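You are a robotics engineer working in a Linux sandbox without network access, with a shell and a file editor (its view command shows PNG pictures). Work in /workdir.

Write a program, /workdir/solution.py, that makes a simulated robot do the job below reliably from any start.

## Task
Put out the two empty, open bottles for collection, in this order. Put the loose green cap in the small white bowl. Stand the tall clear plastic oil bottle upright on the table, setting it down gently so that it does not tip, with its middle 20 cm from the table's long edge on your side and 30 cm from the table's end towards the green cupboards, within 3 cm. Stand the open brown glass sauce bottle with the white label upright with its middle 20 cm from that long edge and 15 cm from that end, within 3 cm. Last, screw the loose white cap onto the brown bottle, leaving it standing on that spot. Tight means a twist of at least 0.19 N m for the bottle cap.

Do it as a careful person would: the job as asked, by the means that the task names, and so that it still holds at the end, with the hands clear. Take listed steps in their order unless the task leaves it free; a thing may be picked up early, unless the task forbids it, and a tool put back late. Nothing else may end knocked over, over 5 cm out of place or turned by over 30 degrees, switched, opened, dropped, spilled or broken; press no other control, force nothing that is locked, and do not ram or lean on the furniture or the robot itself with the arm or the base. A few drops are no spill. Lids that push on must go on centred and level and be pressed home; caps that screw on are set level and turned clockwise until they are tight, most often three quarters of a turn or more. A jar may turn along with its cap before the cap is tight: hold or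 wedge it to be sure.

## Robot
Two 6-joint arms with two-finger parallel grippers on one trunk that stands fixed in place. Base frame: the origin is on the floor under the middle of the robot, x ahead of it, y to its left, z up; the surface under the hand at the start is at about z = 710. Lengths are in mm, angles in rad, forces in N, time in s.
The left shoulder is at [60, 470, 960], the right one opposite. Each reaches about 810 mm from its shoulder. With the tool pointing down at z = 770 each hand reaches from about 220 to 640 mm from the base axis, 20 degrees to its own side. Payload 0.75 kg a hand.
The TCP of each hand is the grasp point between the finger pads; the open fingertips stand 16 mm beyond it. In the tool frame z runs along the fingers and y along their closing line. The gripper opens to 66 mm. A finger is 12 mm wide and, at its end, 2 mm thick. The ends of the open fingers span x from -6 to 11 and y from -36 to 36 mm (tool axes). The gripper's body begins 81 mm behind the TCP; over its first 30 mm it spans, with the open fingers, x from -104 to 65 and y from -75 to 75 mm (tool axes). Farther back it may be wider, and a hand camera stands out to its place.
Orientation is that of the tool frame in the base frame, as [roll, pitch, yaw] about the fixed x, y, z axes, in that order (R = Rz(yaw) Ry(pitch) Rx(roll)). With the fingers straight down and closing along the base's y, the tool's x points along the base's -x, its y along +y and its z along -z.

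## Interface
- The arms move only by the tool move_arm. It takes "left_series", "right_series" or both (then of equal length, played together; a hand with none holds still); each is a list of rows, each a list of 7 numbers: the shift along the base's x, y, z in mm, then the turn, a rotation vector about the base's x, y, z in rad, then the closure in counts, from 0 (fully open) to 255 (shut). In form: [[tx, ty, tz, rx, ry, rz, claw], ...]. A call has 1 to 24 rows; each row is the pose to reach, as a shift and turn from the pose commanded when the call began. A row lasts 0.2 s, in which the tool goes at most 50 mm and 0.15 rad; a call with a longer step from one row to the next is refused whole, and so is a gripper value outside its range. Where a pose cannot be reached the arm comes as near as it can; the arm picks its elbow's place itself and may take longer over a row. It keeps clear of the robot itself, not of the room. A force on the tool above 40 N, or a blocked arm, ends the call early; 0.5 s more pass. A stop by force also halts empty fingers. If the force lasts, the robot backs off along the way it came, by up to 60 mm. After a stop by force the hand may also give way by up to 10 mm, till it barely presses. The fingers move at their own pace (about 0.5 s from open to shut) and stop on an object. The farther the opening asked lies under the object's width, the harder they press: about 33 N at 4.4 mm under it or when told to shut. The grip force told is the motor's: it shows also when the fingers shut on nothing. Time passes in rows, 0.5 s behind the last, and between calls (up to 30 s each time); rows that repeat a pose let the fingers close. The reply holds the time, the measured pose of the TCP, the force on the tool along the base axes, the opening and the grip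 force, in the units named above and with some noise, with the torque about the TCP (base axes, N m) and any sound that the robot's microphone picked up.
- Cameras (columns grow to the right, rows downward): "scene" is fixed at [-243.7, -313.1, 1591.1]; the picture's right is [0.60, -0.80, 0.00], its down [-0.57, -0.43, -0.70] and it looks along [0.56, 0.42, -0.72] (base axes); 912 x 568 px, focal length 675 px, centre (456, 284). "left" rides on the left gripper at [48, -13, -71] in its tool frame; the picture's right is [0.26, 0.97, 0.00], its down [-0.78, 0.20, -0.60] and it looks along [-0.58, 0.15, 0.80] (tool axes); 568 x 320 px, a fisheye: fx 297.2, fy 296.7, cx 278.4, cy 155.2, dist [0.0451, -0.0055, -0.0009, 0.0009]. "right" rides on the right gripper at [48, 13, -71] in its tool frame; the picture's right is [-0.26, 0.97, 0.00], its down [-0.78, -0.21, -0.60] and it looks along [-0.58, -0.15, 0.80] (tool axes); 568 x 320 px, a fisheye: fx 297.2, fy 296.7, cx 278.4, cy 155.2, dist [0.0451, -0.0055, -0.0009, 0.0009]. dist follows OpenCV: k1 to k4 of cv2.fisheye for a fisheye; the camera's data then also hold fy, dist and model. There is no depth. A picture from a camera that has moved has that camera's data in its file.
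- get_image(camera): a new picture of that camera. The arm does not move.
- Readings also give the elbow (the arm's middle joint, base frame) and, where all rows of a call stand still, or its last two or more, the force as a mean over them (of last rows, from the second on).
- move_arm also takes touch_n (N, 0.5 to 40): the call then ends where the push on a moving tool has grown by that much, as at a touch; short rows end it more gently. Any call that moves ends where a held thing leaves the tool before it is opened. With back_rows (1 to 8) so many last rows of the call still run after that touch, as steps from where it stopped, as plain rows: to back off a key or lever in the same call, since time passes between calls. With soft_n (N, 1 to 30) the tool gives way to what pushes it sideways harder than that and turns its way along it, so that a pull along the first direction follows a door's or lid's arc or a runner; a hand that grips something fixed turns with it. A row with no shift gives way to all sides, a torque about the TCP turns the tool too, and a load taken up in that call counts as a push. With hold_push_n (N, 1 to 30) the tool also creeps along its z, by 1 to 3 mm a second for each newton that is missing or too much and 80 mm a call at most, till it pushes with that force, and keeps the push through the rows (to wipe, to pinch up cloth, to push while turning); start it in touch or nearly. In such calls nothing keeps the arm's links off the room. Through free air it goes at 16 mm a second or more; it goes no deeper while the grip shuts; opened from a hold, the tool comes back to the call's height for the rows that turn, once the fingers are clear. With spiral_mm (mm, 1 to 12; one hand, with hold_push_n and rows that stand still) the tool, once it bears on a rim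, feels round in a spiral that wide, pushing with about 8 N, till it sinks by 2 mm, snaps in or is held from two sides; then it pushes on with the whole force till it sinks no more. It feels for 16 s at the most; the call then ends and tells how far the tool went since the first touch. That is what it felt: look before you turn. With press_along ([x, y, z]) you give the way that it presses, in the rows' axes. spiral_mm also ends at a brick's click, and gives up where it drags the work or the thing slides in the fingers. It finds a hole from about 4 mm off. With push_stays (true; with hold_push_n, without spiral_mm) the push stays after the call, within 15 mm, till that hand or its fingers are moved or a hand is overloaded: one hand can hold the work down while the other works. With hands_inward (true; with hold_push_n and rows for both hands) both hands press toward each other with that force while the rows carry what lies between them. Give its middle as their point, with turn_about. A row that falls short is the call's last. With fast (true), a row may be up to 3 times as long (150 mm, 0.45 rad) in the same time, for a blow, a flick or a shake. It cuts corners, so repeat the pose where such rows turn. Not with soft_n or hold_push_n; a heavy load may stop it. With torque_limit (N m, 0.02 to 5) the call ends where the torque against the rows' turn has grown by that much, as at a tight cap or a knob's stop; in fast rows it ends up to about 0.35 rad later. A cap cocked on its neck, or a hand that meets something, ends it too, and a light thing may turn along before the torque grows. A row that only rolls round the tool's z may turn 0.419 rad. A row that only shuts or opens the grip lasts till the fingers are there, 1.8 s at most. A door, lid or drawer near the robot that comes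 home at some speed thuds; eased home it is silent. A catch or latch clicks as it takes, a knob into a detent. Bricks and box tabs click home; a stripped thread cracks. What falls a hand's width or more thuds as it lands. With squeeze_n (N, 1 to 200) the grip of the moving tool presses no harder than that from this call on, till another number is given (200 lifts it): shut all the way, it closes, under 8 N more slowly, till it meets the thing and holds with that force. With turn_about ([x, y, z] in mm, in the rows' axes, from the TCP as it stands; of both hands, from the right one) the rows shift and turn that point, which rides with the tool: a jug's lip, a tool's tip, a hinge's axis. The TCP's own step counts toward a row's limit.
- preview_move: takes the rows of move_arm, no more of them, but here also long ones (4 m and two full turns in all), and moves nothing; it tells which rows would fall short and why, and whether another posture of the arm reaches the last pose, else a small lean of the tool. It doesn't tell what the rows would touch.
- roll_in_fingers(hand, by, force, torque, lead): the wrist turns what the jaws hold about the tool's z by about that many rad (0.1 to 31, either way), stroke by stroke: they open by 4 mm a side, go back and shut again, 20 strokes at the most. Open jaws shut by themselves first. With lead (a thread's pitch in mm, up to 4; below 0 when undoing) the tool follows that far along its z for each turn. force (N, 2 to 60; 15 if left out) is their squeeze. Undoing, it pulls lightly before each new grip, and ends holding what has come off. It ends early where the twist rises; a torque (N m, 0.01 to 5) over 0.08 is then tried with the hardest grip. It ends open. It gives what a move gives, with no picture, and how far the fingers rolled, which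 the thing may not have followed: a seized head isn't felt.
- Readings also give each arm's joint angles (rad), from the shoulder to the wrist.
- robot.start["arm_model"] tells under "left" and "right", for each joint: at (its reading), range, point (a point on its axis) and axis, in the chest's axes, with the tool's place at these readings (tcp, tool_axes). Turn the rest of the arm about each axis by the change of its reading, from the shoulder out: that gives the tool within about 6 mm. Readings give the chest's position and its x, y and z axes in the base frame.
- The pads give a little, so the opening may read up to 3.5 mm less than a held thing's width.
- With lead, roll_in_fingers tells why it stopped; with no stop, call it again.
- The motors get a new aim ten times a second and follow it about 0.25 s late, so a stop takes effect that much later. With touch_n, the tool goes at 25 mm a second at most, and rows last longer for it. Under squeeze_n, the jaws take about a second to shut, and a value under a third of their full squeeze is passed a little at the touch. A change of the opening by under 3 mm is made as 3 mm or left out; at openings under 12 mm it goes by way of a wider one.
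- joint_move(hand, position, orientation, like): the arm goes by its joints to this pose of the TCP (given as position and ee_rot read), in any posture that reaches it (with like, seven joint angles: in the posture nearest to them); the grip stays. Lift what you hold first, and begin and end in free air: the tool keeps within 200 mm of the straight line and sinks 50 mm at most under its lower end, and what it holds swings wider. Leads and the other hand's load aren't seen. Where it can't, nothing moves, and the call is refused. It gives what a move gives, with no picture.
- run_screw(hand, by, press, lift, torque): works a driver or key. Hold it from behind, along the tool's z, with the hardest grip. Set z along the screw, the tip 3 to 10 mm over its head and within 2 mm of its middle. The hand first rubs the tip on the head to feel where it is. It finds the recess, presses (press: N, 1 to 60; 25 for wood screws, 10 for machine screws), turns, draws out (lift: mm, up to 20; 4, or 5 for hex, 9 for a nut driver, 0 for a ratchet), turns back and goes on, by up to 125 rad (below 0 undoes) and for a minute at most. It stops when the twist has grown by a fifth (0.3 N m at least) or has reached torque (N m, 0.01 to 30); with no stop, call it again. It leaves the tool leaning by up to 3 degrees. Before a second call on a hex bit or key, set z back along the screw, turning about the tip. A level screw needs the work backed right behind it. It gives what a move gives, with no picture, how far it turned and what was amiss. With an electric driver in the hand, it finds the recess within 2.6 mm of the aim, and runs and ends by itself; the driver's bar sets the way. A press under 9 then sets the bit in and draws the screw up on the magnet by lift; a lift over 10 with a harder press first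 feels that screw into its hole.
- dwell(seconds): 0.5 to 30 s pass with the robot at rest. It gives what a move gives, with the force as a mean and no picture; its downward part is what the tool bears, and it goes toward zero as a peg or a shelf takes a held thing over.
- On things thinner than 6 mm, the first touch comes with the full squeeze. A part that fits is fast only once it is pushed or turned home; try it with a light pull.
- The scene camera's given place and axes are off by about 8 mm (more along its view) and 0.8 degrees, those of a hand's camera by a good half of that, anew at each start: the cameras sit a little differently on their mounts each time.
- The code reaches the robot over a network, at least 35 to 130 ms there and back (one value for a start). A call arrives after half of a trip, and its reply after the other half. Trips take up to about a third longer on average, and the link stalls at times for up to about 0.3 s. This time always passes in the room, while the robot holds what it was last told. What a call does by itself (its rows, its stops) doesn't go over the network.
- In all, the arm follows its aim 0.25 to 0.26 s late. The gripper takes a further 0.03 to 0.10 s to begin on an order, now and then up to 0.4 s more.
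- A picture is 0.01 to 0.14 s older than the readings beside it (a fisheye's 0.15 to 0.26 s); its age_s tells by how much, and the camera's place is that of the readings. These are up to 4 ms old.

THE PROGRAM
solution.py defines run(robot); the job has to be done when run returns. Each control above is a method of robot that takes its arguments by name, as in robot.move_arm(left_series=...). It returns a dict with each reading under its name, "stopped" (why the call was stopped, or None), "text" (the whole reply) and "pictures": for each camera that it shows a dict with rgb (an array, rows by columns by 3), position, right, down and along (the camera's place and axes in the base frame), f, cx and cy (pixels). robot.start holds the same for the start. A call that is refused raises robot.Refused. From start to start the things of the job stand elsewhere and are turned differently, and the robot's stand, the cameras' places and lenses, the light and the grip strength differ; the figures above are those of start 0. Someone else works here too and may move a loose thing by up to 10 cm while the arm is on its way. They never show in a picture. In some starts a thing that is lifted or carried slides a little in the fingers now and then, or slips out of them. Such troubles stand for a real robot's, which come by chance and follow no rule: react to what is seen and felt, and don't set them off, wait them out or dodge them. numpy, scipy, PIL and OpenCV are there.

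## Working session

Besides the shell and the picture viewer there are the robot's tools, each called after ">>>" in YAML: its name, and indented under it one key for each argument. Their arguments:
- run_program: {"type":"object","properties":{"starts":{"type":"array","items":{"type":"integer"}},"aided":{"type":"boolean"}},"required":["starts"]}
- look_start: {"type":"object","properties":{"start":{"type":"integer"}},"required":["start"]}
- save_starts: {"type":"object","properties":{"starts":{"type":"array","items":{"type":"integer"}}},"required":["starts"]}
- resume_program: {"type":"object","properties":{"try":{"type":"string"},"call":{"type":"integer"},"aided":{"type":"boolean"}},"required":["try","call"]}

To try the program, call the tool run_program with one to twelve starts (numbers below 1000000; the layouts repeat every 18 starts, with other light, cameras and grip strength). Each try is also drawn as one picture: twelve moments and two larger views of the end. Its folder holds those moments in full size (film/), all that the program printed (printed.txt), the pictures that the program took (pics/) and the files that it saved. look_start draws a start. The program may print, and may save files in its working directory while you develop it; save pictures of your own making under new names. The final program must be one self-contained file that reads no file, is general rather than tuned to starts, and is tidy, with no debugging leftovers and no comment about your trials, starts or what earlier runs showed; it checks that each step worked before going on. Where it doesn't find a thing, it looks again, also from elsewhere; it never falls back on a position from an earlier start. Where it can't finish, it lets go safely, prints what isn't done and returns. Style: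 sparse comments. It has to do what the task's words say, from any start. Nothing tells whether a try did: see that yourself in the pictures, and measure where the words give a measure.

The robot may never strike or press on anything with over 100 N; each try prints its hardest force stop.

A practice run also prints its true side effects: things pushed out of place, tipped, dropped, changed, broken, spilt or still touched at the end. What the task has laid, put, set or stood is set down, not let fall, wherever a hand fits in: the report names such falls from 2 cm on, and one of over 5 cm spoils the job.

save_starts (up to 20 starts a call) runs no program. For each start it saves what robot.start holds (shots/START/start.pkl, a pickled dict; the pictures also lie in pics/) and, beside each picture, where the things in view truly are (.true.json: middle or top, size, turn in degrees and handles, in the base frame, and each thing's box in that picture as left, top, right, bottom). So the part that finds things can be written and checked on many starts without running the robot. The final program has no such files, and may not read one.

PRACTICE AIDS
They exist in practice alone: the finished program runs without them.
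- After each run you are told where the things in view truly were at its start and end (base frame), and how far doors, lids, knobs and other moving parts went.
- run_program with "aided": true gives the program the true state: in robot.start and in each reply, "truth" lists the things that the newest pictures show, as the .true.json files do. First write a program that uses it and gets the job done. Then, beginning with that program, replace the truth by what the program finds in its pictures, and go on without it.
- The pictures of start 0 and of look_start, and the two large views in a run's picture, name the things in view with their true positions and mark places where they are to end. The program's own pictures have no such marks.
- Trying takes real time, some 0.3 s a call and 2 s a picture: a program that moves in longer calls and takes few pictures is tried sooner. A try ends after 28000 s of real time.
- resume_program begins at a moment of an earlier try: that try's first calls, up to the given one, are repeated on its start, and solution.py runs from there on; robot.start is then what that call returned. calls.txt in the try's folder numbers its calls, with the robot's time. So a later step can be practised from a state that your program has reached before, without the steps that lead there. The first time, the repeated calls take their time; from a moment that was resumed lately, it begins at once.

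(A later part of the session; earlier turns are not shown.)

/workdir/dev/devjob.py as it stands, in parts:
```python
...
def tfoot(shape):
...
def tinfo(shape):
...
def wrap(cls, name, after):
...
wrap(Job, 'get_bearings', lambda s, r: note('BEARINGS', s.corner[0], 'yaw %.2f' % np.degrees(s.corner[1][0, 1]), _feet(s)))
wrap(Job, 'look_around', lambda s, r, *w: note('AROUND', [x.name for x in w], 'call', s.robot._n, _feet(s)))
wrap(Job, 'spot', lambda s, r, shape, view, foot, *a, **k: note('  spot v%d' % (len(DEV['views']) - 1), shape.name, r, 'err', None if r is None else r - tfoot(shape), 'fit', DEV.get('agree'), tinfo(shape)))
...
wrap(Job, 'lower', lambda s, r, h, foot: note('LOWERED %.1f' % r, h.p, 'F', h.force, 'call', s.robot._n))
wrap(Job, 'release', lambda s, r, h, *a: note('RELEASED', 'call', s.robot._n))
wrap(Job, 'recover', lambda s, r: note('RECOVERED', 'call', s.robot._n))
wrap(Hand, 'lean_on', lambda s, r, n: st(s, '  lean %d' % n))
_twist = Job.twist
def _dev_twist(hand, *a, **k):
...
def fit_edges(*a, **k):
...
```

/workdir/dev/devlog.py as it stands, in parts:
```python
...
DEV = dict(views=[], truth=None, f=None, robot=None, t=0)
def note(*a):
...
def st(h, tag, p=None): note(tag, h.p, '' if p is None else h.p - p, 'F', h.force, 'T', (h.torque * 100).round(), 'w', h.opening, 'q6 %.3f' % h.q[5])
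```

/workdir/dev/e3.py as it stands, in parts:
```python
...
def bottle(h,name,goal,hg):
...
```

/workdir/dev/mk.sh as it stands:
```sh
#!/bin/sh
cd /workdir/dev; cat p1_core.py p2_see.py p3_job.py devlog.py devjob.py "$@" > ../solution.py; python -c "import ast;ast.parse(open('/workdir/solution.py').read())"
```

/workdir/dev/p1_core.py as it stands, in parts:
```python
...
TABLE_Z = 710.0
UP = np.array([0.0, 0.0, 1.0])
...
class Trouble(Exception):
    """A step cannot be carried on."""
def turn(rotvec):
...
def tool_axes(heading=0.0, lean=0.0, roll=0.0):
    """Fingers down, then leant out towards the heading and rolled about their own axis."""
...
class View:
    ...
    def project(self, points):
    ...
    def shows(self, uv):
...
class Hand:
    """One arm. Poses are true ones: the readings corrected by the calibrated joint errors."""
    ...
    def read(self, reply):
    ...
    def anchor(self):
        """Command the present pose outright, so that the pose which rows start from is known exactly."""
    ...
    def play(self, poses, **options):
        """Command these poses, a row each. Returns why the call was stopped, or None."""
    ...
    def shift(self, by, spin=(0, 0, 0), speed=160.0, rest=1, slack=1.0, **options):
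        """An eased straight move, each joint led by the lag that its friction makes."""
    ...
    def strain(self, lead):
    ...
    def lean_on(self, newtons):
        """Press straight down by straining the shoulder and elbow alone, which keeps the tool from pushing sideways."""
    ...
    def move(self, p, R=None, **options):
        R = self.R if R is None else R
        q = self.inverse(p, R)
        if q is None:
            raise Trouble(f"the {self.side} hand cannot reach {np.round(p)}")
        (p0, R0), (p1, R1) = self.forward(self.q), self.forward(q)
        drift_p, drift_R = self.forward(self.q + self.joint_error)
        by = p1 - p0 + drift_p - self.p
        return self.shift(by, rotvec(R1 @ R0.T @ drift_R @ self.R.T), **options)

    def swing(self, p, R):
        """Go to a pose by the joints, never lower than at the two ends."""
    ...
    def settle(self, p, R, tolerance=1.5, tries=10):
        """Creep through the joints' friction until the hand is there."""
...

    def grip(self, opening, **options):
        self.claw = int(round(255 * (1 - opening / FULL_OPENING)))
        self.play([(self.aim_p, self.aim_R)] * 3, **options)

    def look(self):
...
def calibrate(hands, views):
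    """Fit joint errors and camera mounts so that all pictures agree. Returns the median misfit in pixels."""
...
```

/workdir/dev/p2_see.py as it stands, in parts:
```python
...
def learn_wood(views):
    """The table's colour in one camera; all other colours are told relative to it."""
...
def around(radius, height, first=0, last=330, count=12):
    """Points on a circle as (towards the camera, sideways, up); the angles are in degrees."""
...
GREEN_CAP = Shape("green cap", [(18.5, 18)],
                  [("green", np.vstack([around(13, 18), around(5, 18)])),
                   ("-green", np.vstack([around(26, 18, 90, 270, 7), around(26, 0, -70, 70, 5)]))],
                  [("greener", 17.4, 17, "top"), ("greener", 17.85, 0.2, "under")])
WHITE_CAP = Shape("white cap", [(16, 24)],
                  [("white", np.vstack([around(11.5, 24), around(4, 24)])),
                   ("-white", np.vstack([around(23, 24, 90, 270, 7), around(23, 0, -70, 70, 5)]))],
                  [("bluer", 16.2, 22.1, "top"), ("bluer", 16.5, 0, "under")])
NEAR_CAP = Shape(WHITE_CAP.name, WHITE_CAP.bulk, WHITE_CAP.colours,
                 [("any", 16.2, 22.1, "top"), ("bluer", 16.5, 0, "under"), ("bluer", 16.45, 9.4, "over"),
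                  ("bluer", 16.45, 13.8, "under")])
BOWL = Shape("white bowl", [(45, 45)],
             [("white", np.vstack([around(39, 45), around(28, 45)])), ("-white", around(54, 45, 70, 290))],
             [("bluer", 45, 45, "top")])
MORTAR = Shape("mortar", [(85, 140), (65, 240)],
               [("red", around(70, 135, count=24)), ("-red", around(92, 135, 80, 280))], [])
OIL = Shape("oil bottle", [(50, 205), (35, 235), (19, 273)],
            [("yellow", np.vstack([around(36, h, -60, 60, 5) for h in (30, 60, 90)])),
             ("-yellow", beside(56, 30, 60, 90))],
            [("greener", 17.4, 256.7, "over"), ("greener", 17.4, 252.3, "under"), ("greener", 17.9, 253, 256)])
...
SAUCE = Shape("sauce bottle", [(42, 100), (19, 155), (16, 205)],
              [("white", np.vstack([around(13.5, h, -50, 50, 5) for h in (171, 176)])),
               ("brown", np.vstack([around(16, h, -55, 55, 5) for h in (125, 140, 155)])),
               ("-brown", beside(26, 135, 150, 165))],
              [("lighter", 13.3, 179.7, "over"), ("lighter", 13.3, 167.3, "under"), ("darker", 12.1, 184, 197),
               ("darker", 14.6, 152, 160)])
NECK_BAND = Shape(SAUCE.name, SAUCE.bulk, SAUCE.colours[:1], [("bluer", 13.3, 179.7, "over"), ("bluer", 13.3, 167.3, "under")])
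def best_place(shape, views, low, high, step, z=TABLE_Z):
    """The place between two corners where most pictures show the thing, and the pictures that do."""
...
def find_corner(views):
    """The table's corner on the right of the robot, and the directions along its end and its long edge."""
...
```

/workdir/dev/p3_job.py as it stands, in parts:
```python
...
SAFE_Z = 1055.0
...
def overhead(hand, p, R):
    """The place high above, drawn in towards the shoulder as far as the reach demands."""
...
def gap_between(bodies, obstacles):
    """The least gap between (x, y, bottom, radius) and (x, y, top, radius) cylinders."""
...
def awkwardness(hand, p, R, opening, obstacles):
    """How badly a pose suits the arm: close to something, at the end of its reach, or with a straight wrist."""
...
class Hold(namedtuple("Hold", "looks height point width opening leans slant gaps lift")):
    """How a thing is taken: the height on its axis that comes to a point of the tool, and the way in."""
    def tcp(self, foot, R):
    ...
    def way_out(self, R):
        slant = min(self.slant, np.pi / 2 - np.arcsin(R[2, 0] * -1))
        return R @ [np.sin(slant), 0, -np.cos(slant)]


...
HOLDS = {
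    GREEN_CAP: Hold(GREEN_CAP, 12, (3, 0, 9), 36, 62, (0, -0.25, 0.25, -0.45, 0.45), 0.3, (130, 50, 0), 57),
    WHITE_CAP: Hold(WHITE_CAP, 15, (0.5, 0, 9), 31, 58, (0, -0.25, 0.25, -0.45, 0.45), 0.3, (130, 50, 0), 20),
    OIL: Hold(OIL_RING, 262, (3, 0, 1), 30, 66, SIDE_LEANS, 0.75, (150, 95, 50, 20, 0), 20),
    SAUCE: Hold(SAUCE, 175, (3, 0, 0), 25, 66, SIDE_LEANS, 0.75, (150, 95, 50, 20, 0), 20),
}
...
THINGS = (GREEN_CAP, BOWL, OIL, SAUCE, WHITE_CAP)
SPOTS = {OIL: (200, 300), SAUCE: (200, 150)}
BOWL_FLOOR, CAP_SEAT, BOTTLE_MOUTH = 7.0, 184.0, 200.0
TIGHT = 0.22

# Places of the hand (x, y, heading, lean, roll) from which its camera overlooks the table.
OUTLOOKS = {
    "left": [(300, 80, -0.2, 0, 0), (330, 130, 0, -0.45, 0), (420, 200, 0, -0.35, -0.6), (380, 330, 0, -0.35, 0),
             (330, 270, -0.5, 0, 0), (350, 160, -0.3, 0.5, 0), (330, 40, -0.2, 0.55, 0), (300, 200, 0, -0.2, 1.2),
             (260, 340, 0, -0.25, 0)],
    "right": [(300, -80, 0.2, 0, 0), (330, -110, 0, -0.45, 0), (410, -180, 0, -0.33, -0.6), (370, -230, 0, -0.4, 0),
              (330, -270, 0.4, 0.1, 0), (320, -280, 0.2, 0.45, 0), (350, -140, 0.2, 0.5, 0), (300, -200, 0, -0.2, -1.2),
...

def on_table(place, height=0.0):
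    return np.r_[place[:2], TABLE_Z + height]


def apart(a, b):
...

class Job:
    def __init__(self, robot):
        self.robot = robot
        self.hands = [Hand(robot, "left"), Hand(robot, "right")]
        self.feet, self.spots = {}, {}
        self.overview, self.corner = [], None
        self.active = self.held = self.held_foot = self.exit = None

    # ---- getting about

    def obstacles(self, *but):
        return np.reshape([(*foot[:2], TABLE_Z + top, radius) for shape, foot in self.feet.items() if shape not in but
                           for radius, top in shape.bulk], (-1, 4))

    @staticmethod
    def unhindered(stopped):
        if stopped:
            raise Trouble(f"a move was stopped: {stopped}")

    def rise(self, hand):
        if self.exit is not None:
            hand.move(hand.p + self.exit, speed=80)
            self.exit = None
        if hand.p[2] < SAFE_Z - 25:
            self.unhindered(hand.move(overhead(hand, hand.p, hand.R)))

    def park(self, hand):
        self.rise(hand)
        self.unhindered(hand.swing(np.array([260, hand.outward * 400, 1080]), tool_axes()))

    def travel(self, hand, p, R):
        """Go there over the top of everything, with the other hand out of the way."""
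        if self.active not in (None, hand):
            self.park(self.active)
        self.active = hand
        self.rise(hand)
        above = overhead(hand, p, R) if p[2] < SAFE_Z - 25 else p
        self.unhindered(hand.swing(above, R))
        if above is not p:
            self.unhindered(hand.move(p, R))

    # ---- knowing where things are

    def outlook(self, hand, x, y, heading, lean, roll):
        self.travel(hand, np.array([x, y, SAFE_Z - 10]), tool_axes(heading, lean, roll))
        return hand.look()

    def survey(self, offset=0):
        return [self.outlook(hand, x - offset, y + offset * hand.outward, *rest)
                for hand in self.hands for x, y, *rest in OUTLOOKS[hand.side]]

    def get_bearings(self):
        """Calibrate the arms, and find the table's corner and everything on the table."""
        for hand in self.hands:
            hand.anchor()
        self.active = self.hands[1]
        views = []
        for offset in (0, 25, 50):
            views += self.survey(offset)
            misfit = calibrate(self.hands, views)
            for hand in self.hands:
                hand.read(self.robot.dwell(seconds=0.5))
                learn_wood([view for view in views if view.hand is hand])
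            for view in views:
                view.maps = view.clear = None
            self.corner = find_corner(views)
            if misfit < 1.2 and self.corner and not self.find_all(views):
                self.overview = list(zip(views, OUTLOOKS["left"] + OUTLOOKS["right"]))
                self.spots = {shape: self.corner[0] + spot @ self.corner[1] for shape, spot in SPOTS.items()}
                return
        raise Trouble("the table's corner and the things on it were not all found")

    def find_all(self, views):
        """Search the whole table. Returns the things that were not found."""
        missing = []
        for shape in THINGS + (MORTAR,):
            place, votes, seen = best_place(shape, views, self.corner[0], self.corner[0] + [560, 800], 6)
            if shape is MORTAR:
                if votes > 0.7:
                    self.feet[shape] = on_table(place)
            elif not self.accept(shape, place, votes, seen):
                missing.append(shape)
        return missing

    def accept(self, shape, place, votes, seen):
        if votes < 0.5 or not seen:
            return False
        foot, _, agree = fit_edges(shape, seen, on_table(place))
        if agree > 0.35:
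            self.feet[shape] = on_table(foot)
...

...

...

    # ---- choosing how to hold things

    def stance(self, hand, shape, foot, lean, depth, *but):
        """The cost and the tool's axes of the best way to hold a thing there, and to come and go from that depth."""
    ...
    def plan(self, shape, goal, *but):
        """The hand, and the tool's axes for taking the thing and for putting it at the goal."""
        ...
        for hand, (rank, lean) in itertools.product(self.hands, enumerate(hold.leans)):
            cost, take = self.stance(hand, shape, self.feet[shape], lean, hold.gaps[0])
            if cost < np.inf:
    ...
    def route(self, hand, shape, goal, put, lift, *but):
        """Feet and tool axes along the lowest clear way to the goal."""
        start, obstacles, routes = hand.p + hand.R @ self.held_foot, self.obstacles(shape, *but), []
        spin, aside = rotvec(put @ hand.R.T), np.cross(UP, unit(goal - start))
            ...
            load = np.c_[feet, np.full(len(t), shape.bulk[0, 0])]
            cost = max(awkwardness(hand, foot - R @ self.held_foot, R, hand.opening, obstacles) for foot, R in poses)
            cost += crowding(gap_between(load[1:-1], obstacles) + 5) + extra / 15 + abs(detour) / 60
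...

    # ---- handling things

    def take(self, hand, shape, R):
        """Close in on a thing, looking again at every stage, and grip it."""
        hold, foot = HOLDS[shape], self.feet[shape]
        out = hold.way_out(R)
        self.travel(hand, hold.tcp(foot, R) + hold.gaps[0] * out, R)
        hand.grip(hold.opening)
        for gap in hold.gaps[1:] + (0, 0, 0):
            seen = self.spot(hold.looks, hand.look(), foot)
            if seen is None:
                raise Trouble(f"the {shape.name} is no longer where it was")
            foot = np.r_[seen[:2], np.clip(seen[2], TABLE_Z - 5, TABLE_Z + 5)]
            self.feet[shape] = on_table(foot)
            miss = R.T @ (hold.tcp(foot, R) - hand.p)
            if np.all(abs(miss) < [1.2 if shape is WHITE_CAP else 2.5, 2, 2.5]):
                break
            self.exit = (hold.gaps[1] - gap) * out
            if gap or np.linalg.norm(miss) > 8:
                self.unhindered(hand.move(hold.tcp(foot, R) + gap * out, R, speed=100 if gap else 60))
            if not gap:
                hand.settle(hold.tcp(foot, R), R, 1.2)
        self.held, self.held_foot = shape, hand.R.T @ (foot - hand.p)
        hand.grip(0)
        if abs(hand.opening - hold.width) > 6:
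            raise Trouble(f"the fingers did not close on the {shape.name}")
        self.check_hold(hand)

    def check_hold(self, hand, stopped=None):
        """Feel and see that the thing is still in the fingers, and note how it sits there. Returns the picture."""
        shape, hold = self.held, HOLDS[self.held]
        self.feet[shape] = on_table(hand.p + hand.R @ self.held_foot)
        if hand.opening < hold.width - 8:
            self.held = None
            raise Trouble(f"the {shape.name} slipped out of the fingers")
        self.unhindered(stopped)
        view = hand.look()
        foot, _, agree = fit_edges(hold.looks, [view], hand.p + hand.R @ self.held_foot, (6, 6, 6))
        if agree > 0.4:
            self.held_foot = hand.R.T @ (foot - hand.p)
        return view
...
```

```bash
cd /workdir/dev; python - <<'E'
s=open('p3_job.py').read()
head=s[:s.index('class Job:')]
head=head.replace("np.arcsin(R[2, 0] * -1)","np.arcsin(-R[2, 0])").replace("(130, 50, 0), 57)","(130, 50, 0), 54)").replace("WHITE_CAP: Hold(WHITE_CAP, 15, (0.5, 0, 9)","WHITE_CAP: Hold(NEAR_CAP, 15, (0.5, 0, 9)")
body='''class Job:
    def __init__(self, robot):
        self.robot = robot
        self.hands = [Hand(robot, "left"), Hand(robot, "right")]
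        self.active = self.hands[1]
        self.feet, self.spots, self.overview, self.corner = {}, {}, [], None
        self.held = self.held_foot = self.origin = self.exit = None
        self.sunk, self.turned, self.tight = 0.0, 0.0, False

    # ---- getting about

    def obstacles(self, *but):
        standing = [shape for shape in self.feet if shape not in but and not self.is_put_on(shape)]
        return np.reshape([(*self.feet[shape][:2], TABLE_Z + top, radius)
                           for shape in standing for radius, top in shape.bulk], (-1, 4))

    def rise(self, hand):
        if self.exit is not None:
            hand.move(hand.p + self.exit, speed=80)
            self.exit = None
        if hand.p[2] < SAFE_Z - 25:
            unhindered(hand.move(overhead(hand, hand.p, hand.R)))

    def park(self, hand):
        self.rise(hand)
        unhindered(hand.swing(np.array([260, hand.outward * 400, 1080]), tool_axes()))

    def travel(self, hand, p, R):
        """Go there over the top of everything, with the other hand out of the way."""
        if self.active is not hand:
            self.park(self.active)
        self.active = hand
        self.rise(hand)
        low = p[2] < SAFE_Z - 25
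        unhindered(hand.swing(overhead(hand, p, R) if low else p, R))
        if low:
            unhindered(hand.move(p, R))

    # ---- knowing where things are

    def is_put_on(self, shape):
        """Whether a cap lies in the bowl or sits on the bottle."""
        if shape is GREEN_CAP:
            return apart(self.feet[shape], self.feet[BOWL]) < 28
        return shape is WHITE_CAP and self.feet[shape][2] > TABLE_Z + 100

    def outlook(self, hand, x, y, heading, lean, roll):
        self.travel(hand, np.array([x, y, SAFE_Z - 10]), tool_axes(heading, lean, roll))
        return hand.look()

    def survey(self, offset=0):
        return [self.outlook(hand, x - offset, y + offset * hand.outward, *rest)
                for hand in self.hands for x, y, *rest in OUTLOOKS[hand.side]]

    def get_bearings(self):
        """Calibrate the arms, and find the table's corner and everything on the table."""
        for hand in self.hands:
            hand.anchor()
        views = []
        for offset in (0, 25, 50):
            views += self.survey(offset)
            misfit = calibrate(self.hands, views)
            for hand in self.hands:
                hand.read(self.robot.dwell(seconds=0.5))
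                learn_wood([view for view in views if view.hand is hand])
            for view in views:
                view.maps = view.clear = None
            self.corner = find_corner(views)
            if misfit < 1.2 and self.corner and not self.find_all(views):
                self.overview = list(zip(views, OUTLOOKS["left"] + OUTLOOKS["right"]))
                self.spots = {shape: self.corner[0] + spot @ self.corner[1] for shape, spot in SPOTS.items()}
                return
        raise Trouble("the table's corner and the things on it were not all found")

    def find(self, shape, views, low, high, height=0.0):
        place, votes, seen = best_place(shape, views, low, high, 6, TABLE_Z + height)
        if votes < 0.8 or not seen:
            return False
        foot, _, agree = fit_edges(shape, seen, on_table(place, height)) if shape.edges else (place, None, 1)
        if agree > 0.35:
            self.feet[shape] = on_table(foot, height)
        return agree > 0.35

    def find_all(self, views):
        """Search the whole table. Returns the things that were not found."""
        table = self.corner[0], self.corner[0] + [560, 800]
        self.find(MORTAR, views, *table)
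        missing = [shape for shape in THINGS if shape is not WHITE_CAP and not self.find(shape, views, *table)]
        neck = self.feet.get(SAUCE, np.zeros(2))[:2]
        if not (self.find(WHITE_CAP, views, neck - 12, neck + 12, CAP_SEAT) or self.find(WHITE_CAP, views, *table)):
            missing.append(WHITE_CAP)
        return missing

    def look_around(self, wanted):
        """Check from the best outlooks that things are still in their places, and search the table if one is not."""
        chosen = set()
        for shape in wanted:
            ring = np.vstack([around(radius, height) for radius in (20, 90) for height in (0, shape.bulk[-1, 1])])
            shown = [view.shows(view.project(self.feet[shape] + ring)).mean() + 0.1 * (view.hand is self.active)
                     for view, _ in self.overview]
            chosen.update(np.argsort(shown)[-3:])
        order = sorted(chosen, key=lambda k: (self.overview[k][0].hand is not self.active, k))
        views = [self.outlook(self.overview[k][0].hand, *self.overview[k][1]) for k in order]
        for shape in THINGS:
            foot = self.feet[shape]
            _, votes, seen = best_place(shape, views, foot[:2] - 15, foot[:2] + 15, 3, foot[2])
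            if not seen and not self.is_put_on(shape) and (shape in wanted or votes < -0.5):
                break
        else:
            return
        for offset in (0, 30):
            views += self.survey(offset)
            lost = [shape for shape in self.find_all(views) if shape in wanted and not self.is_put_on(shape)]
            if not lost:
                return
        raise Lost(f"the {lost[0].name} was not found")

    def spot(self, shape, view, foot, within=24):
        """The foot of a thing that a close picture shows near its expected place, or None."""
        trials = [(*best_place(shape, [view], foot[:2] - within, foot[:2] + within, 3, z), z)
                  for z in foot[2] + np.arange(-9, 10, 3)]
        place, votes, seen, z = max(trials, key=lambda trial: trial[1] - 0.01 * abs(trial[3] - foot[2]))
        if not seen:
            return None
        found, _, agree = fit_edges(shape, seen, np.r_[place, z])
        return found if agree > 0.4 else None

'''
mid=s[s.index('    # ---- choosing how to hold things'):s.index('    # ---- handling things')]
mid=mid.replace("hand.p + hand.R @ self.held_foot, self.obstacles","self.foot_in(hand), self.obstacles").replace("awkwardness(hand, foot - R @ self.held_foot, R,","awkwardness(hand, self.tcp_for(foot, R), R,")
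mid=mid.replace('''            cost, take = self.stance(hand, shape, self.feet[shape], lean, hold.gaps[0])''','''            cost, take = self.stance(hand, shape, self.feet[shape], lean, hold.gaps[0])''')
tail='''    # ---- handling things

    def foot_in(self, hand):
        return hand.p + hand.R @ self.held_foot - self.sunk * UP

    def tcp_for(self, foot, R):
        return foot + self.sunk * UP - R @ self.held_foot

    def take(self, hand, shape, R):
        """Close in on a thing, looking again at every stage, and grip it."""
        hold, foot, level = HOLDS[shape], self.feet[shape], self.feet[shape][2]
        out = hold.way_out(R)
        self.travel(hand, hold.tcp(foot, R) + hold.gaps[0] * out, R)
        hand.grip(hold.opening)
        for gap in hold.gaps[1:] + (0, 0, 0):
            foot = self.spot(hold.looks, hand.look(), foot)
            if foot is None:
                raise Trouble(f"the {shape.name} is not seen where it was")
            foot[2] = np.clip(foot[2], level - 11, level + 11)
            self.feet[shape] = np.r_[foot[:2], level]
            miss = R.T @ (hold.tcp(foot, R) - hand.p)
            if np.all(abs(miss) < [1.5 if shape is WHITE_CAP else 2.5, 2, 2.5]):
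                break
            self.exit = (hold.gaps[1] - gap) * out
            if gap or np.linalg.norm(miss) > 8:
                unhindered(hand.move(hold.tcp(foot, R) + gap * out, R, speed=100 if gap else 60))
            if not gap:
                hand.settle(hold.tcp(foot, R), R, 1.2)
        self.held_foot, self.sunk = hand.R.T @ (foot - hand.p), foot[2] - level
        hand.grip(0)
        if abs(hand.opening - hold.width) > 7:
            raise Trouble(f"the fingers did not close on the {shape.name}")
        self.held, self.origin = shape, (self.feet[shape], R, hand.twist())
        self.check_hold(hand)

    def check_hold(self, hand, stopped=None):
        """Feel and see that the thing is still in the fingers, and note how it sits there. Returns the picture."""
        shape, hold = self.held, HOLDS[self.held]
        self.feet[shape] = on_table(self.foot_in(hand))
        if hand.opening < hold.width - 8:
            self.held = None
            raise Trouble(f"the {shape.name} slipped out of the fingers")
        unhindered(stopped)
        view = hand.look()
        foot, _, agree = fit_edges(hold.looks, [view], hand.p + hand.R @ self.held_foot, (6, 6, 6))
        if agree > 0.55:
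            self.held_foot = hand.R.T @ (foot - hand.p)
        return view

    def carry(self, hand, poses, speed=90):
        for foot, R in poses:
            view = self.check_hold(hand, hand.move(self.tcp_for(foot, R), R, speed=speed))
        return view

    def lower(self, hand, foot, beyond=14):
        """Step down to where the held thing should come to rest, and on until it does. Returns its height over there."""
        target = self.tcp_for(foot, hand.R)
        if hand.p[2] - target[2] > 60:
            unhindered(hand.move(target + 40 * UP, speed=90))
        slow = 0
        while slow < 3 and hand.p[2] > target[2] - beyond:
            z = hand.p[2]
            step = np.clip((z - target[2] - 15) / 3, 2.5, 8)
            if hand.shift(np.r_[0.7 * (target - hand.p)[:2], -step], rest=0, slack=0.7):
                break
            slow = slow + 1 if z - hand.p[2] < 0.7 else 0
        return hand.p[2] - target[2]

    def release(self, hand, level=0.0, wide=True):
        """Let go without pressing, draw back the way the fingers came, and look."""
        hold = HOLDS[self.held]
        self.feet[self.held] = on_table(self.foot_in(hand), level)
        hand.strain(np.zeros(6))
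        hand.grip(hold.width + 8)
        if wide:
            hand.grip(hold.opening)
        self.held = self.exit = None
        hand.move(hand.p + 95 * hold.way_out(hand.R), speed=70)
        return hand.look()

    def recover(self):
        """Set down whatever is held, where it came from if something is in the way, and get clear."""
        hand = self.active
        if self.held and self.origin is None:
            self.release(hand, CAP_SEAT)
        elif self.held:
            foot = self.foot_in(hand)
            if gap_between(np.array([[*on_table(foot), self.held.bulk[0, 0]]]), self.obstacles(self.held)) < 30:
                place, R, twist = self.origin
                hand.shift(15 * UP)
                hand.twist_to(twist)
                foot = np.r_[place[:2], self.foot_in(hand)[2]]
                hand.move(self.tcp_for(foot, R), R, speed=90)
            self.lower(hand, on_table(foot))
            self.release(hand)
        elif hand.opening < 50:
            hand.grip(56)
        self.rise(hand)

    # ---- the steps

    def cap_into_bowl(self):
        lift = HOLDS[GREEN_CAP].lift
        hand, take, put = self.plan(GREEN_CAP, on_table(self.feet[BOWL], BOWL_FLOOR), BOWL)
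        self.take(hand, GREEN_CAP, take)
        view = self.carry(hand, self.route(hand, GREEN_CAP, self.feet[BOWL], put, lift, BOWL))
        for _ in range(3):
            bowl = self.spot(BOWL, view, self.feet[BOWL])
            if bowl is None:
                raise Trouble("the white bowl is not seen where it was")
            self.feet[BOWL] = on_table(bowl)
            if apart(bowl, self.feet[GREEN_CAP]) < 6:
                break
            view = self.carry(hand, [(on_table(bowl, lift), put)])
        self.lower(hand, on_table(self.feet[BOWL], BOWL_FLOOR))
        view = self.release(hand, wide=False)
        cap = self.spot(GREEN_CAP, view, on_table(self.feet[GREEN_CAP], BOWL_FLOOR))
        if cap is None:
            self.feet[GREEN_CAP] = self.origin[0]
            raise Trouble("the green cap is not seen in the bowl")
        self.feet[GREEN_CAP] = on_table(cap)

    def stand(self, shape):
        hold, goal = HOLDS[shape], on_table(self.spots[shape])
        hand, take, put = self.plan(shape, goal)
        self.take(hand, shape, take)
        self.carry(hand, self.route(hand, shape, goal, put, hold.lift))
        self.lower(hand, goal)
        foot = self.spot(hold.looks, self.release(hand), self.feet[shape])
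        if foot is None:
            raise Trouble(f"the {shape.name} is not seen standing on its spot")
        self.feet[shape] = on_table(foot)

    def screw_on(self):
        hand = min(self.hands, key=lambda hand: apart(hand.shoulder, self.feet[SAUCE]))
        if self.is_put_on(WHITE_CAP):
            self.feet[WHITE_CAP] = on_table(self.feet[SAUCE], CAP_SEAT)
            azimuth = np.arctan2(*(self.feet[SAUCE] - hand.shoulder)[1::-1])
            self.take(hand, WHITE_CAP, tool_axes(azimuth - UNWOUND))
        else:
            cost, take = self.stance(hand, WHITE_CAP, self.feet[WHITE_CAP], 0, HOLDS[WHITE_CAP].gaps[0])
            if cost == np.inf:
                raise Trouble("there is no room to take the white cap")
            self.take(hand, WHITE_CAP, take)
            self.seat_cap(hand, take)
        self.origin = None
        tight = self.tighten(hand)
        view = self.release(hand, CAP_SEAT)
        cap = self.spot(NEAR_CAP, view, self.feet[WHITE_CAP])
        if cap is None:
            self.feet[WHITE_CAP] = on_table(self.feet[SAUCE])
            raise Trouble("the white cap is not seen on the bottle")
        self.feet[SAUCE], self.tight = on_table(cap), tight

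    def find_neck(self, view, within):
        """Place the sauce bottle by the white band that shows beyond the held cap."""
        foot, steps = self.feet[SAUCE] + self.sunk * UP, np.arange(-within, within + 1, 6)
        fits = [fit_edges(NECK_BAND, [view], foot + [x, y, 0], (10, 10, 0.3), reach=4) for x in steps for y in steps]
        foot, _, agree = max(fits, key=lambda fit: fit[2])
        if agree < (0.6 if within else 0.3):
            raise Trouble("the sauce bottle is not seen where it was")
        self.feet[SAUCE] = on_table(foot)

    def seat_cap(self, hand, R):
        """Bring the held cap over the bottle, unwind the wrist, and let the cap down over the mouth."""
        def over_mouth(height):
            return on_table(self.feet[SAUCE], BOTTLE_MOUTH + height)

        start = self.feet[WHITE_CAP]
        view = self.carry(hand, [(on_table(start, 20), R), (on_table(start, BOTTLE_MOUTH + 40), R), (over_mouth(40), R)])
        self.find_neck(view, 12)
        hand.anchor()
        R = R @ turn([0, 0, UNWOUND - hand.twist()])
        self.check_hold(hand, hand.twist_to(UNWOUND))
        for nudge in ((0, 0, 0), (0, 0, 0), (2, 0, 0), (-2, 0, 0), (0, 2, 0), (0, -2, 0)):
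            for height in (24, 11):
                hand.settle(self.tcp_for(over_mouth(height), R), R, 2.5, tries=4)
                self.find_neck(self.check_hold(hand), 0)
            if self.lower(hand, on_table(self.feet[SAUCE] + nudge, CAP_SEAT)) < 7:
                self.turned = 0.0
                return
            self.check_hold(hand, hand.shift(25 * UP, speed=50))
        raise Trouble("the white cap did not go over the bottle's mouth")

    def tighten(self, hand):
        """Turn the cap while pressing hard enough to keep the bottle from turning. Returns whether it came tight."""
        stops = 0
        while stops < 2 and hand.twist() < WOUND - 0.3:
            before, loose = hand.twist(), self.turned < 3.3 and not stops
            hand.lean_on(18 if loose else 31)
            step = 0.2 if loose else 0.1
            angles = np.arange(step, min(1.25 if loose else 1.9, WOUND - before), step)
            stopped = hand.play([(hand.aim_p, hand.aim_R @ turn([0, 0, angle])) for angle in angles], torque_limit=TIGHT)
            gained = hand.twist() - before
            self.turned += gained
            if stopped and "torque" in stopped:
                stops = stops + 1 if gained < 0.45 else 1
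            else:
                unhindered(stopped)
                stops = 0
        return stops == 2

    def undone(self):
        """The steps still to do, each with its words, its action and the things it needs."""
        def stands(shape):
            return bool(self.spots) and apart(self.feet[shape], self.spots[shape]) < 20

        steps = [(bool(self.spots) and self.is_put_on(GREEN_CAP), "put the green cap in the bowl",
                  self.cap_into_bowl, (GREEN_CAP, BOWL)),
                 (stands(OIL), "stand the oil bottle on its spot", lambda: self.stand(OIL), (OIL,)),
                 (stands(SAUCE), "stand the sauce bottle on its spot", lambda: self.stand(SAUCE), (SAUCE,)),
                 (self.tight, "screw the white cap tight", self.screw_on, (WHITE_CAP, SAUCE))]
        return [step for done, *step in steps if not done]

    def work(self):
        self.get_bearings()
        for _ in range(14):
            if not self.undone():
                break
            _, action, wanted = self.undone()[0]
            try:
                action()
                wanted = self.undone()[0][2] if self.undone() else (BOWL, OIL, SAUCE)
            except (Trouble, self.robot.Refused) as trouble:
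                print(f"Trouble: {trouble}.")
                self.recover()
            self.look_around(wanted)


def run(robot):
    job = Job(robot)
    try:
        job.work()
    except (Trouble, robot.Refused) as trouble:
        print(f"Stopping: {trouble}.")
    try:
        job.recover()
        job.park(job.active)
    except (Trouble, robot.Refused) as trouble:
        print(f"The hand could not be parked: {trouble}.")
    undone = [words for words, *_ in job.undone()]
    print("Not done: " + "; ".join(undone) + "." if undone else "All steps are done.")
'''
head=head.replace('''TIGHT = 0.22
''','''TIGHT = 0.22
UNWOUND, WOUND = -2.75, 2.95
''').replace('''def on_table(place''','''def unhindered(stopped):
    if stopped:
        raise Trouble(f"a move was cut short ({stopped})")


def on_table(place''')
open('p3_job.py','w').write((head+body+mid+tail).replace('raise Lost(','raise Trouble('))
s=open('p1_core.py').read()
s=s.replace('''    def grip(self, opening''','''    def twist(self):
        """The last joint's angle, counted about the fingers' direction."""
        return self.q[5] * np.sign(self.axes[5] @ self.home[1][:, 2])

    def twist_to(self, angle):
        return self.shift(np.zeros(3), (angle - self.twist()) * self.read_R[:, 2])

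    def grip(self, opening''')
open('p1_core.py','w').write(s)
s=open('devjob.py').read()
s=s.replace("lambda s, r, *w: note('AROUND'","lambda s, r, w: note('AROUND'").replace("lambda s, r, h, *a: note('RELEASED'","lambda s, r, h, *a, **k: note('RELEASED'")
a=s.index('_twist = '); b=s.index('_fit = ')
s=s[:a]+'''def _after_play(h, r, poses, **k):
    if 'torque_limit' in k:
        st(h, '  twist')
        if h.robot.start.get('truth'): h.look(); note('     ', tinfo(WHITE_CAP), tinfo(SAUCE))
wrap(Hand, 'play', _after_play)
wrap(Job, 'find_neck', lambda s, r, v, w: note('  neck', s.feet[SAUCE][:2], 'fit', DEV.get('agree'), 'cap-neck', (s.foot_in(s.active) - s.feet[SAUCE]), 'true', tfoot(WHITE_CAP) - tfoot(SAUCE)))
wrap(Job, 'find_all', lambda s, r, v: note('FIND_ALL missing', [x.name for x in r]))
'''+s[b:]
open('devjob.py','w').write(s)
E
./mk.sh; python c7.py 19 | cut -c1-200
```

```text
19 missing [] {'mortar': array([522., 294.]), 'green cap': array([239., 116.]), 'white bowl': array([277., 195.]), 'oil bottle': array([491.,  33.]), 'sauce bottle': array([ 533., -188.]), 'white cap'
   green cap left lean -0.25 headings 0.90 -0.90 [(239, 116, 764), (270, 125, 764), (289, 140, 764), (289, 164, 764), (276, 194, 764)] 0.3
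   oil bottle left lean 0.60 headings -0.79 -0.89 [(491, 33, 730), (446, 39, 730), (401, 45, 730)] 0.3
   sauce bottle right lean 0.60 headings 0.54 1.02 [(533, -187, 730), (488, -159, 730), (444, -132, 730), (399, -104, 730)] 0.4
   white 7.547495220475483 1.7797351660862906
```

>>> run_program:
  starts: [0,1,2,4,5,6,7,8]
  aided: true

```text
start 0: the program ran to its end; ended at 603 s after 384 calls; force stops 1, the hardest at 40 N; side effects: none; picture: runs/020_start0/film.png
truly, at the start (base frame, mm): lid middle [330.0, 120.0, 719.0], turned -90.0 degrees; small bowl middle [426.0, 255.0, 732.0], turned -165.0 degrees; sunflower oil bottle middle [580.0, 40.0, 846.0], turned -90.0 degrees; arm mounting strip top [340.0, 400.0, 710.0], turned -90.0 degrees; fish sauce bottle middle [599.0, -207.0, 810.0], turned 111.0 degrees; bottle cap middle [340.0, -190.0, 722.0], turned -90.0 degrees; wooden mortar middle [610.0, 300.0, 794.0], turned 150.0 degrees; wooden pestle middle [630.0, 329.0, 850.0], turned -69.0 degrees
truly, at the end (base frame, mm): lid middle [431.0, 254.0, 726.0], turned -78.0 degrees; small bowl middle [428.0, 255.0, 732.0], turned -164.0 degrees; sunflower oil bottle middle [405.0, 48.0, 846.0], turned -101.0 degrees; arm mounting strip top [340.0, 400.0, 710.0], turned -90.0 degrees; fish sauce bottle middle [402.0, -102.0, 810.0], turned 129.0 degrees; bottle cap middle [402.0, -102.0, 903.0], turned 115.0 degrees; wooden pestle middle [630.0, 329.0, 850.0], turned -69.0 degrees
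truly, parts that move: dial turns from 0 (shut) to 355 (open) degrees: 0 at the start, 0 to 0 on the way, 0 at the end; gas knob turns from 0 (shut) to 100 (open) degrees: 0 at the start, 0 to 0 on the way, 0 at the end; kitchen scale tare button slides from 0 (shut) to 2 (open) mm: -0 at the start, -0 to -0 on the way, -0 at the end
Trouble: a move was cut short (stopped in row 13 (right hand): the force on the tool passed its limit at 40 N (the readings are from after the stop); the commanded pose is now the measured one).
Trouble: the right hand cannot reach [ 438.  -83. 1042.].
Trouble: the right hand cannot reach [ 438.  -83. 1042.].
Trouble: the right hand cannot reach [ 438.  -83. 1042.].
Trouble: the right hand cannot reach [ 438.  -83. 1042.].
Trouble: the right hand cannot reach [ 438.  -83. 1042.].
Trouble: the right hand cannot reach [ 438.  -83. 1042.].
Trouble: the right hand cannot reach [ 438.  -83. 1042.].
Trouble: the right hand cannot reach [ 438.  -83. 1042.].
Trouble: the right hand cannot reach [ 438.  -83. 1042.].
Trouble: the right hand cannot reach [ 438.  -83. 1042.].
Not done: screw the white cap tight.

start 1: the program ran to its end; ended at 536 s after 357 calls; force stops 1, the hardest at 40 N; side effects: none; picture: runs/020_start1/film.png
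truly, at the start (base frame, mm): lid middle [238.0, 120.0, 719.0], turned -90.0 degrees; small bowl middle [274.0, 199.0, 732.0], turned -94.0 degrees; sunflower oil bottle middle [488.0, 40.0, 846.0], turned -90.0 degrees; arm mounting strip top [340.0, 400.0, 710.0], turned -90.0 degrees; fish sauce bottle middle [534.0, -181.0, 810.0], turned -104.0 degrees; wooden pestle middle [538.0, 329.0, 851.0], turned -69.0 degrees; wooden mortar middle [518.0, 300.0, 794.0], turned 150.0 degrees; bottle cap middle [340.0, -190.0, 722.0], turned -90.0 degrees; chopping board middle [518.0, 320.0, 729.0], turned -90.0 degrees; non-slip mat middle [515.0, 308.0, 712.0], turned -90.0 degrees
truly, at the end (base frame, mm): lid middle [272.0, 197.0, 726.0], turned 171.0 degrees; small bowl middle [273.0, 198.0, 732.0], turned -88.0 degrees; sunflower oil bottle middle [405.0, 48.0, 846.0], turned -95.0 degrees; arm mounting strip top [340.0, 400.0, 710.0], turned -90.0 degrees; fish sauce bottle middle [406.0, -108.0, 810.0], turned -164.0 degrees; wooden pestle middle [538.0, 329.0, 851.0], turned -69.0 degrees; bottle cap middle [406.0, -108.0, 903.0], turned 157.0 degrees; wooden mortar middle [518.0, 300.0, 794.0], turned 150.0 degrees; chopping board middle [518.0, 320.0, 729.0], turned -90.0 degrees
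truly, parts that move: dial turns from 0 (shut) to 355 (open) degrees: 0 at the start, 0 to 0 on the way, 0 at the end; kitchen scale tare button slides from 0 (shut) to 2 (open) mm: -0 at the start, -0 to -0 on the way, -0 at the end
Trouble: the white cap is not seen on the bottle.
Trouble: there is no room to take the white cap.
Trouble: there is no room to take the white cap.
Trouble: there is no room to take the white cap.
Trouble: there is no room to take the white cap.
Trouble: there is no room to take the white cap.
Trouble: there is no room to take the white cap.
Trouble: there is no room to take the white cap.
Trouble: there is no room to take the white cap.
Trouble: there is no room to take the white cap.
Trouble: there is no room to take the white cap.
Not done: screw the white cap tight.

start 2: the program ran to its end; ended at 630 s after 365 calls; force stops 0; side effects: none; picture: runs/020_start2/film.png
truly, at the start (base frame, mm): lid middle [330.0, 170.0, 719.0], turned -90.0 degrees; small bowl middle [422.0, 242.0, 732.0], turned 161.0 degrees; sunflower oil bottle middle [580.0, 90.0, 846.0], turned -90.0 degrees; arm mounting strip top [340.0, 450.0, 710.0], turned -90.0 degrees; fish sauce bottle middle [488.0, -48.0, 810.0], turned 79.0 degrees; bottle cap middle [340.0, -140.0, 722.0], turned -90.0 degrees; wooden pestle middle [630.0, 379.0, 850.0], turned -69.0 degrees
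truly, at the end (base frame, mm): lid middle [426.0, 241.0, 726.0], turned -131.0 degrees; small bowl middle [423.0, 242.0, 732.0], turned 161.0 degrees; sunflower oil bottle middle [403.0, 100.0, 847.0], turned -100.0 degrees; arm mounting strip top [340.0, 450.0, 710.0], turned -90.0 degrees; fish sauce bottle middle [398.0, -61.0, 810.0], turned 36.0 degrees; bottle cap middle [398.0, -61.0, 903.0], turned 61.0 degrees; wooden pestle middle [630.0, 379.0, 850.0], turned -69.0 degrees
truly, parts that move: dial turns from 0 (shut) to 355 (open) degrees: 0 at the start, 0 to 0 on the way, 0 at the end; kitchen scale tare button slides from 0 (shut) to 2 (open) mm: -0 at the start, -0 to -0 on the way, -0 at the end
Trouble: the right hand cannot reach [412. -20. 973.].
Trouble: the right hand cannot reach [ 438.  -30. 1042.].
Trouble: the right hand cannot reach [ 438.  -30. 1042.].
Trouble: the right hand cannot reach [ 438.  -30. 1042.].
Trouble: the right hand cannot reach [ 438.  -30. 1042.].
Trouble: the right hand cannot reach [ 438.  -30. 1042.].
Trouble: the right hand cannot reach [ 438.  -30. 1042.].
Trouble: the right hand cannot reach [ 438.  -30. 1042.].
Trouble: the right hand cannot reach [ 438.  -30. 1042.].
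Trouble: the right hand cannot reach [ 438.  -30. 1042.].
Trouble: the right hand cannot reach [ 438.  -30. 1042.].
Not done: screw the white cap tight.

start 4: the program ran to its end; ended at 335 s after 205 calls; force stops 0; side effects: oil tipped; picture: runs/020_start4/film.png
truly, at the start (base frame, mm): lid middle [351.0, 20.0, 719.0], turned -90.0 degrees; small bowl middle [342.0, 179.0, 732.0], turned -23.0 degrees; sunflower oil bottle middle [601.0, -60.0, 846.0], turned -90.0 degrees; arm mounting strip top [440.0, 300.0, 710.0], turned -90.0 degrees; fish sauce bottle middle [596.0, -236.0, 810.0], turned 169.0 degrees; wooden pestle middle [651.0, 229.0, 851.0], turned -69.0 degrees; wooden mortar middle [631.0, 200.0, 794.0], turned 150.0 degrees; bottle cap middle [440.0, -290.0, 722.0], turned -90.0 degrees; chopping board middle [631.0, 220.0, 729.0], turned -90.0 degrees; non-slip mat middle [628.0, 208.0, 712.0], turned -90.0 degrees
truly, at the end (base frame, mm): lid middle [344.0, 178.0, 726.0], turned -69.0 degrees; small bowl middle [343.0, 179.0, 732.0], turned -23.0 degrees; sunflower oil bottle middle [421.0, -17.0, 750.0], turned -102.0 degrees; arm mounting strip top [440.0, 300.0, 710.0], turned -90.0 degrees; fish sauce bottle middle [596.0, -236.0, 810.0], turned 169.0 degrees; bottle cap middle [440.0, -290.0, 722.0], turned -90.0 degrees
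truly, parts that move: gas knob turns from 0 (shut) to 100 (open) degrees: 0 at the start, 0 to 0 on the way, 0 at the end; dial turns from 0 (shut) to 355 (open) degrees: 0 at the start, 0 to 0 on the way, 0 at the end; kitchen scale tare button slides from 0 (shut) to 2 (open) mm: -0 at the start, -0 to -0 on the way, -0 at the end
Trouble: the oil bottle slipped out of the fingers.
Stopping: the oil bottle was not found.
Not done: stand the sauce bottle on its spot; screw the white cap tight.

start 5: the program ran to its end; ended at 783 s after 403 calls; force stops 0; side effects: none; picture: runs/020_start5/film.png
truly, at the start (base frame, mm): lid middle [330.0, 120.0, 719.0], turned -90.0 degrees; small bowl middle [367.0, 310.0, 732.0], turned -20.0 degrees; sunflower oil bottle middle [580.0, 40.0, 846.0], turned -90.0 degrees; arm mounting strip top [340.0, 400.0, 710.0], turned -90.0 degrees; fish sauce bottle middle [620.0, -141.0, 810.0], turned -28.0 degrees; bottle cap middle [340.0, -190.0, 722.0], turned -90.0 degrees; wooden pestle middle [630.0, 329.0, 850.0], turned -69.0 degrees; wooden mortar middle [610.0, 300.0, 794.0], turned 150.0 degrees; chopping board middle [610.0, 320.0, 729.0], turned -90.0 degrees
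truly, at the end (base frame, mm): lid middle [373.0, 309.0, 726.0], turned -64.0 degrees; small bowl middle [370.0, 309.0, 732.0], turned -19.0 degrees; sunflower oil bottle middle [403.0, 52.0, 846.0], turned -100.0 degrees; arm mounting strip top [340.0, 400.0, 710.0], turned -90.0 degrees; fish sauce bottle middle [403.0, -99.0, 810.0], turned -1.0 degrees; bottle cap middle [340.0, -190.0, 722.0], turned -90.0 degrees; wooden pestle middle [630.0, 329.0, 850.0], turned -69.0 degrees
truly, parts that move: dial turns from 0 (shut) to 355 (open) degrees: 0 at the start, 0 to 0 on the way, 0 at the end; gas knob turns from 0 (shut) to 100 (open) degrees: 0 at the start, 0 to 0 on the way, 0 at the end; kitchen scale tare button slides from 0 (shut) to 2 (open) mm: -0 at the start, -0 to -0 on the way, -0 at the end
Trouble: the white cap is not seen where it was.
Trouble: the white cap is not seen where it was.
Trouble: the white cap is not seen where it was.
Trouble: the white cap is not seen where it was.
Trouble: the white cap is not seen where it was.
Trouble: the white cap is not seen where it was.
Trouble: the white cap is not seen where it was.
Trouble: the white cap is not seen where it was.
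Trouble: the white cap is not seen where it was.
Trouble: the white cap is not seen where it was.
Trouble: the white cap is not seen where it was.
Not done: screw the white cap tight.

start 6: the program ran to its end; ended at 427 s after 307 calls; force stops 0; side effects: none; picture: runs/020_start6/film.png
truly, at the start (base frame, mm): lid middle [243.0, 120.0, 719.0], turned -90.0 degrees; small bowl middle [338.0, 174.0, 732.0], turned 21.0 degrees; sunflower oil bottle middle [493.0, 40.0, 846.0], turned -90.0 degrees; arm mounting strip top [340.0, 400.0, 710.0], turned -90.0 degrees; fish sauce bottle middle [583.0, -202.0, 810.0], turned 129.0 degrees; bottle cap middle [340.0, -190.0, 722.0], turned -90.0 degrees; wooden pestle middle [543.0, 329.0, 851.0], turned -69.0 degrees; wooden mortar middle [523.0, 300.0, 794.0], turned 150.0 degrees
truly, at the end (base frame, mm): lid middle [340.0, 172.0, 726.0], turned 171.0 degrees; small bowl middle [340.0, 171.0, 732.0], turned 21.0 degrees; sunflower oil bottle middle [400.0, 48.0, 846.0], turned -96.0 degrees; arm mounting strip top [340.0, 400.0, 710.0], turned -90.0 degrees; fish sauce bottle middle [403.0, -97.0, 810.0], turned 145.0 degrees; wooden pestle middle [543.0, 329.0, 851.0], turned -69.0 degrees; bottle cap middle [403.0, -97.0, 903.0], turned -173.0 degrees; wooden mortar middle [523.0, 300.0, 794.0], turned 150.0 degrees
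truly, parts that move: dial turns from 0 (shut) to 355 (open) degrees: 0 at the start, 0 to 0 on the way, 0 at the end; kitchen scale tare button slides from 0 (shut) to 2 (open) mm: -0 at the start, -0 to -0 on the way, -0 at the end
All steps are done.

start 7: the program ran to its end; ended at 510 s after 345 calls; force stops 0; side effects: none; picture: runs/020_start7/film.png
truly, at the start (base frame, mm): lid middle [301.0, 70.0, 719.0], turned -90.0 degrees; small bowl middle [368.0, 291.0, 732.0], turned 11.0 degrees; sunflower oil bottle middle [551.0, -10.0, 846.0], turned -90.0 degrees; arm mounting strip top [390.0, 350.0, 710.0], turned -90.0 degrees; fish sauce bottle middle [579.0, -160.0, 810.0], turned 152.0 degrees; wooden pestle middle [601.0, 279.0, 851.0], turned -69.0 degrees; wooden mortar middle [581.0, 250.0, 794.0], turned 150.0 degrees; bottle cap middle [390.0, -240.0, 722.0], turned -90.0 degrees; chopping board middle [581.0, 270.0, 729.0], turned -90.0 degrees; non-slip mat middle [578.0, 258.0, 712.0], turned -90.0 degrees
truly, at the end (base frame, mm): lid middle [373.0, 290.0, 726.0], turned -72.0 degrees; small bowl middle [371.0, 291.0, 732.0], turned 11.0 degrees; sunflower oil bottle middle [451.0, 2.0, 846.0], turned -84.0 degrees; arm mounting strip top [390.0, 350.0, 710.0], turned -90.0 degrees; fish sauce bottle middle [453.0, -151.0, 810.0], turned 144.0 degrees; bottle cap middle [453.0, -151.0, 903.0], turned 165.0 degrees; wooden pestle middle [601.0, 279.0, 851.0], turned -69.0 degrees
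truly, parts that move: gas knob turns from 0 (shut) to 100 (open) degrees: 0 at the start, 0 to 0 on the way, 0 at the end; dial turns from 0 (shut) to 355 (open) degrees: 0 at the start, 0 to 0 on the way, 0 at the end; cartridge cover turns from 0 (shut) to 100 (open) degrees: -0 at the start, -0 to -0 on the way, -0 at the end; kitchen scale tare button slides from 0 (shut) to 2 (open) mm: -0 at the start, -0 to -0 on the way, -0 at the end
Trouble: the sauce bottle is not seen where it was.
All steps are done.

start 8: the program ran to its end; ended at 730 s after 471 calls; force stops 2, the hardest at 40 N; side effects: none; picture: runs/020_start8/film.png
truly, at the start (base frame, mm): lid middle [330.0, 170.0, 719.0], turned -90.0 degrees; small bowl middle [382.0, 396.0, 732.0], turned -82.0 degrees; sunflower oil bottle middle [580.0, 90.0, 846.0], turned -90.0 degrees; arm mounting strip top [340.0, 450.0, 710.0], turned -90.0 degrees; fish sauce bottle middle [489.0, -76.0, 810.0], turned -10.0 degrees; bottle cap middle [340.0, -140.0, 722.0], turned -90.0 degrees
truly, at the end (base frame, mm): lid middle [387.0, 399.0, 726.0], turned -45.0 degrees; small bowl middle [384.0, 397.0, 732.0], turned -82.0 degrees; sunflower oil bottle middle [407.0, 97.0, 846.0], turned -98.0 degrees; arm mounting strip top [340.0, 450.0, 710.0], turned -90.0 degrees; fish sauce bottle middle [419.0, -63.0, 810.0], turned -98.0 degrees; bottle cap middle [419.0, -63.0, 903.0], turned 66.0 degrees; wooden pestle middle [630.0, 379.0, 850.0], turned -69.0 degrees
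truly, parts that move: dial turns from 0 (shut) to 355 (open) degrees: 0 at the start, 0 to 0 on the way, 0 at the end; gas knob turns from 0 (shut) to 100 (open) degrees: 0 at the start, 0 to 0 on the way, 0 at the end; cartridge cover turns from 0 (shut) to 100 (open) degrees: -0 at the start, -0 to -0 on the way, -0 at the end
Trouble: the white cap did not go over the bottle's mouth.
Trouble: the right hand cannot reach [ 428.  -30. 1006.].
Trouble: the right hand cannot reach [ 452.  -42. 1042.].
Trouble: the right hand cannot reach [ 452.  -42. 1042.].
Trouble: the right hand cannot reach [ 452.  -42. 1042.].
Trouble: the right hand cannot reach [ 452.  -42. 1042.].
Trouble: the right hand cannot reach [ 452.  -42. 1042.].
Trouble: the right hand cannot reach [ 452.  -42. 1042.].
Trouble: the right hand cannot reach [ 452.  -42. 1042.].
Trouble: the right hand cannot reach [ 452.  -42. 1042.].
Trouble: the right hand cannot reach [ 452.  -42. 1042.].
Not done: screw the white cap tight.
```

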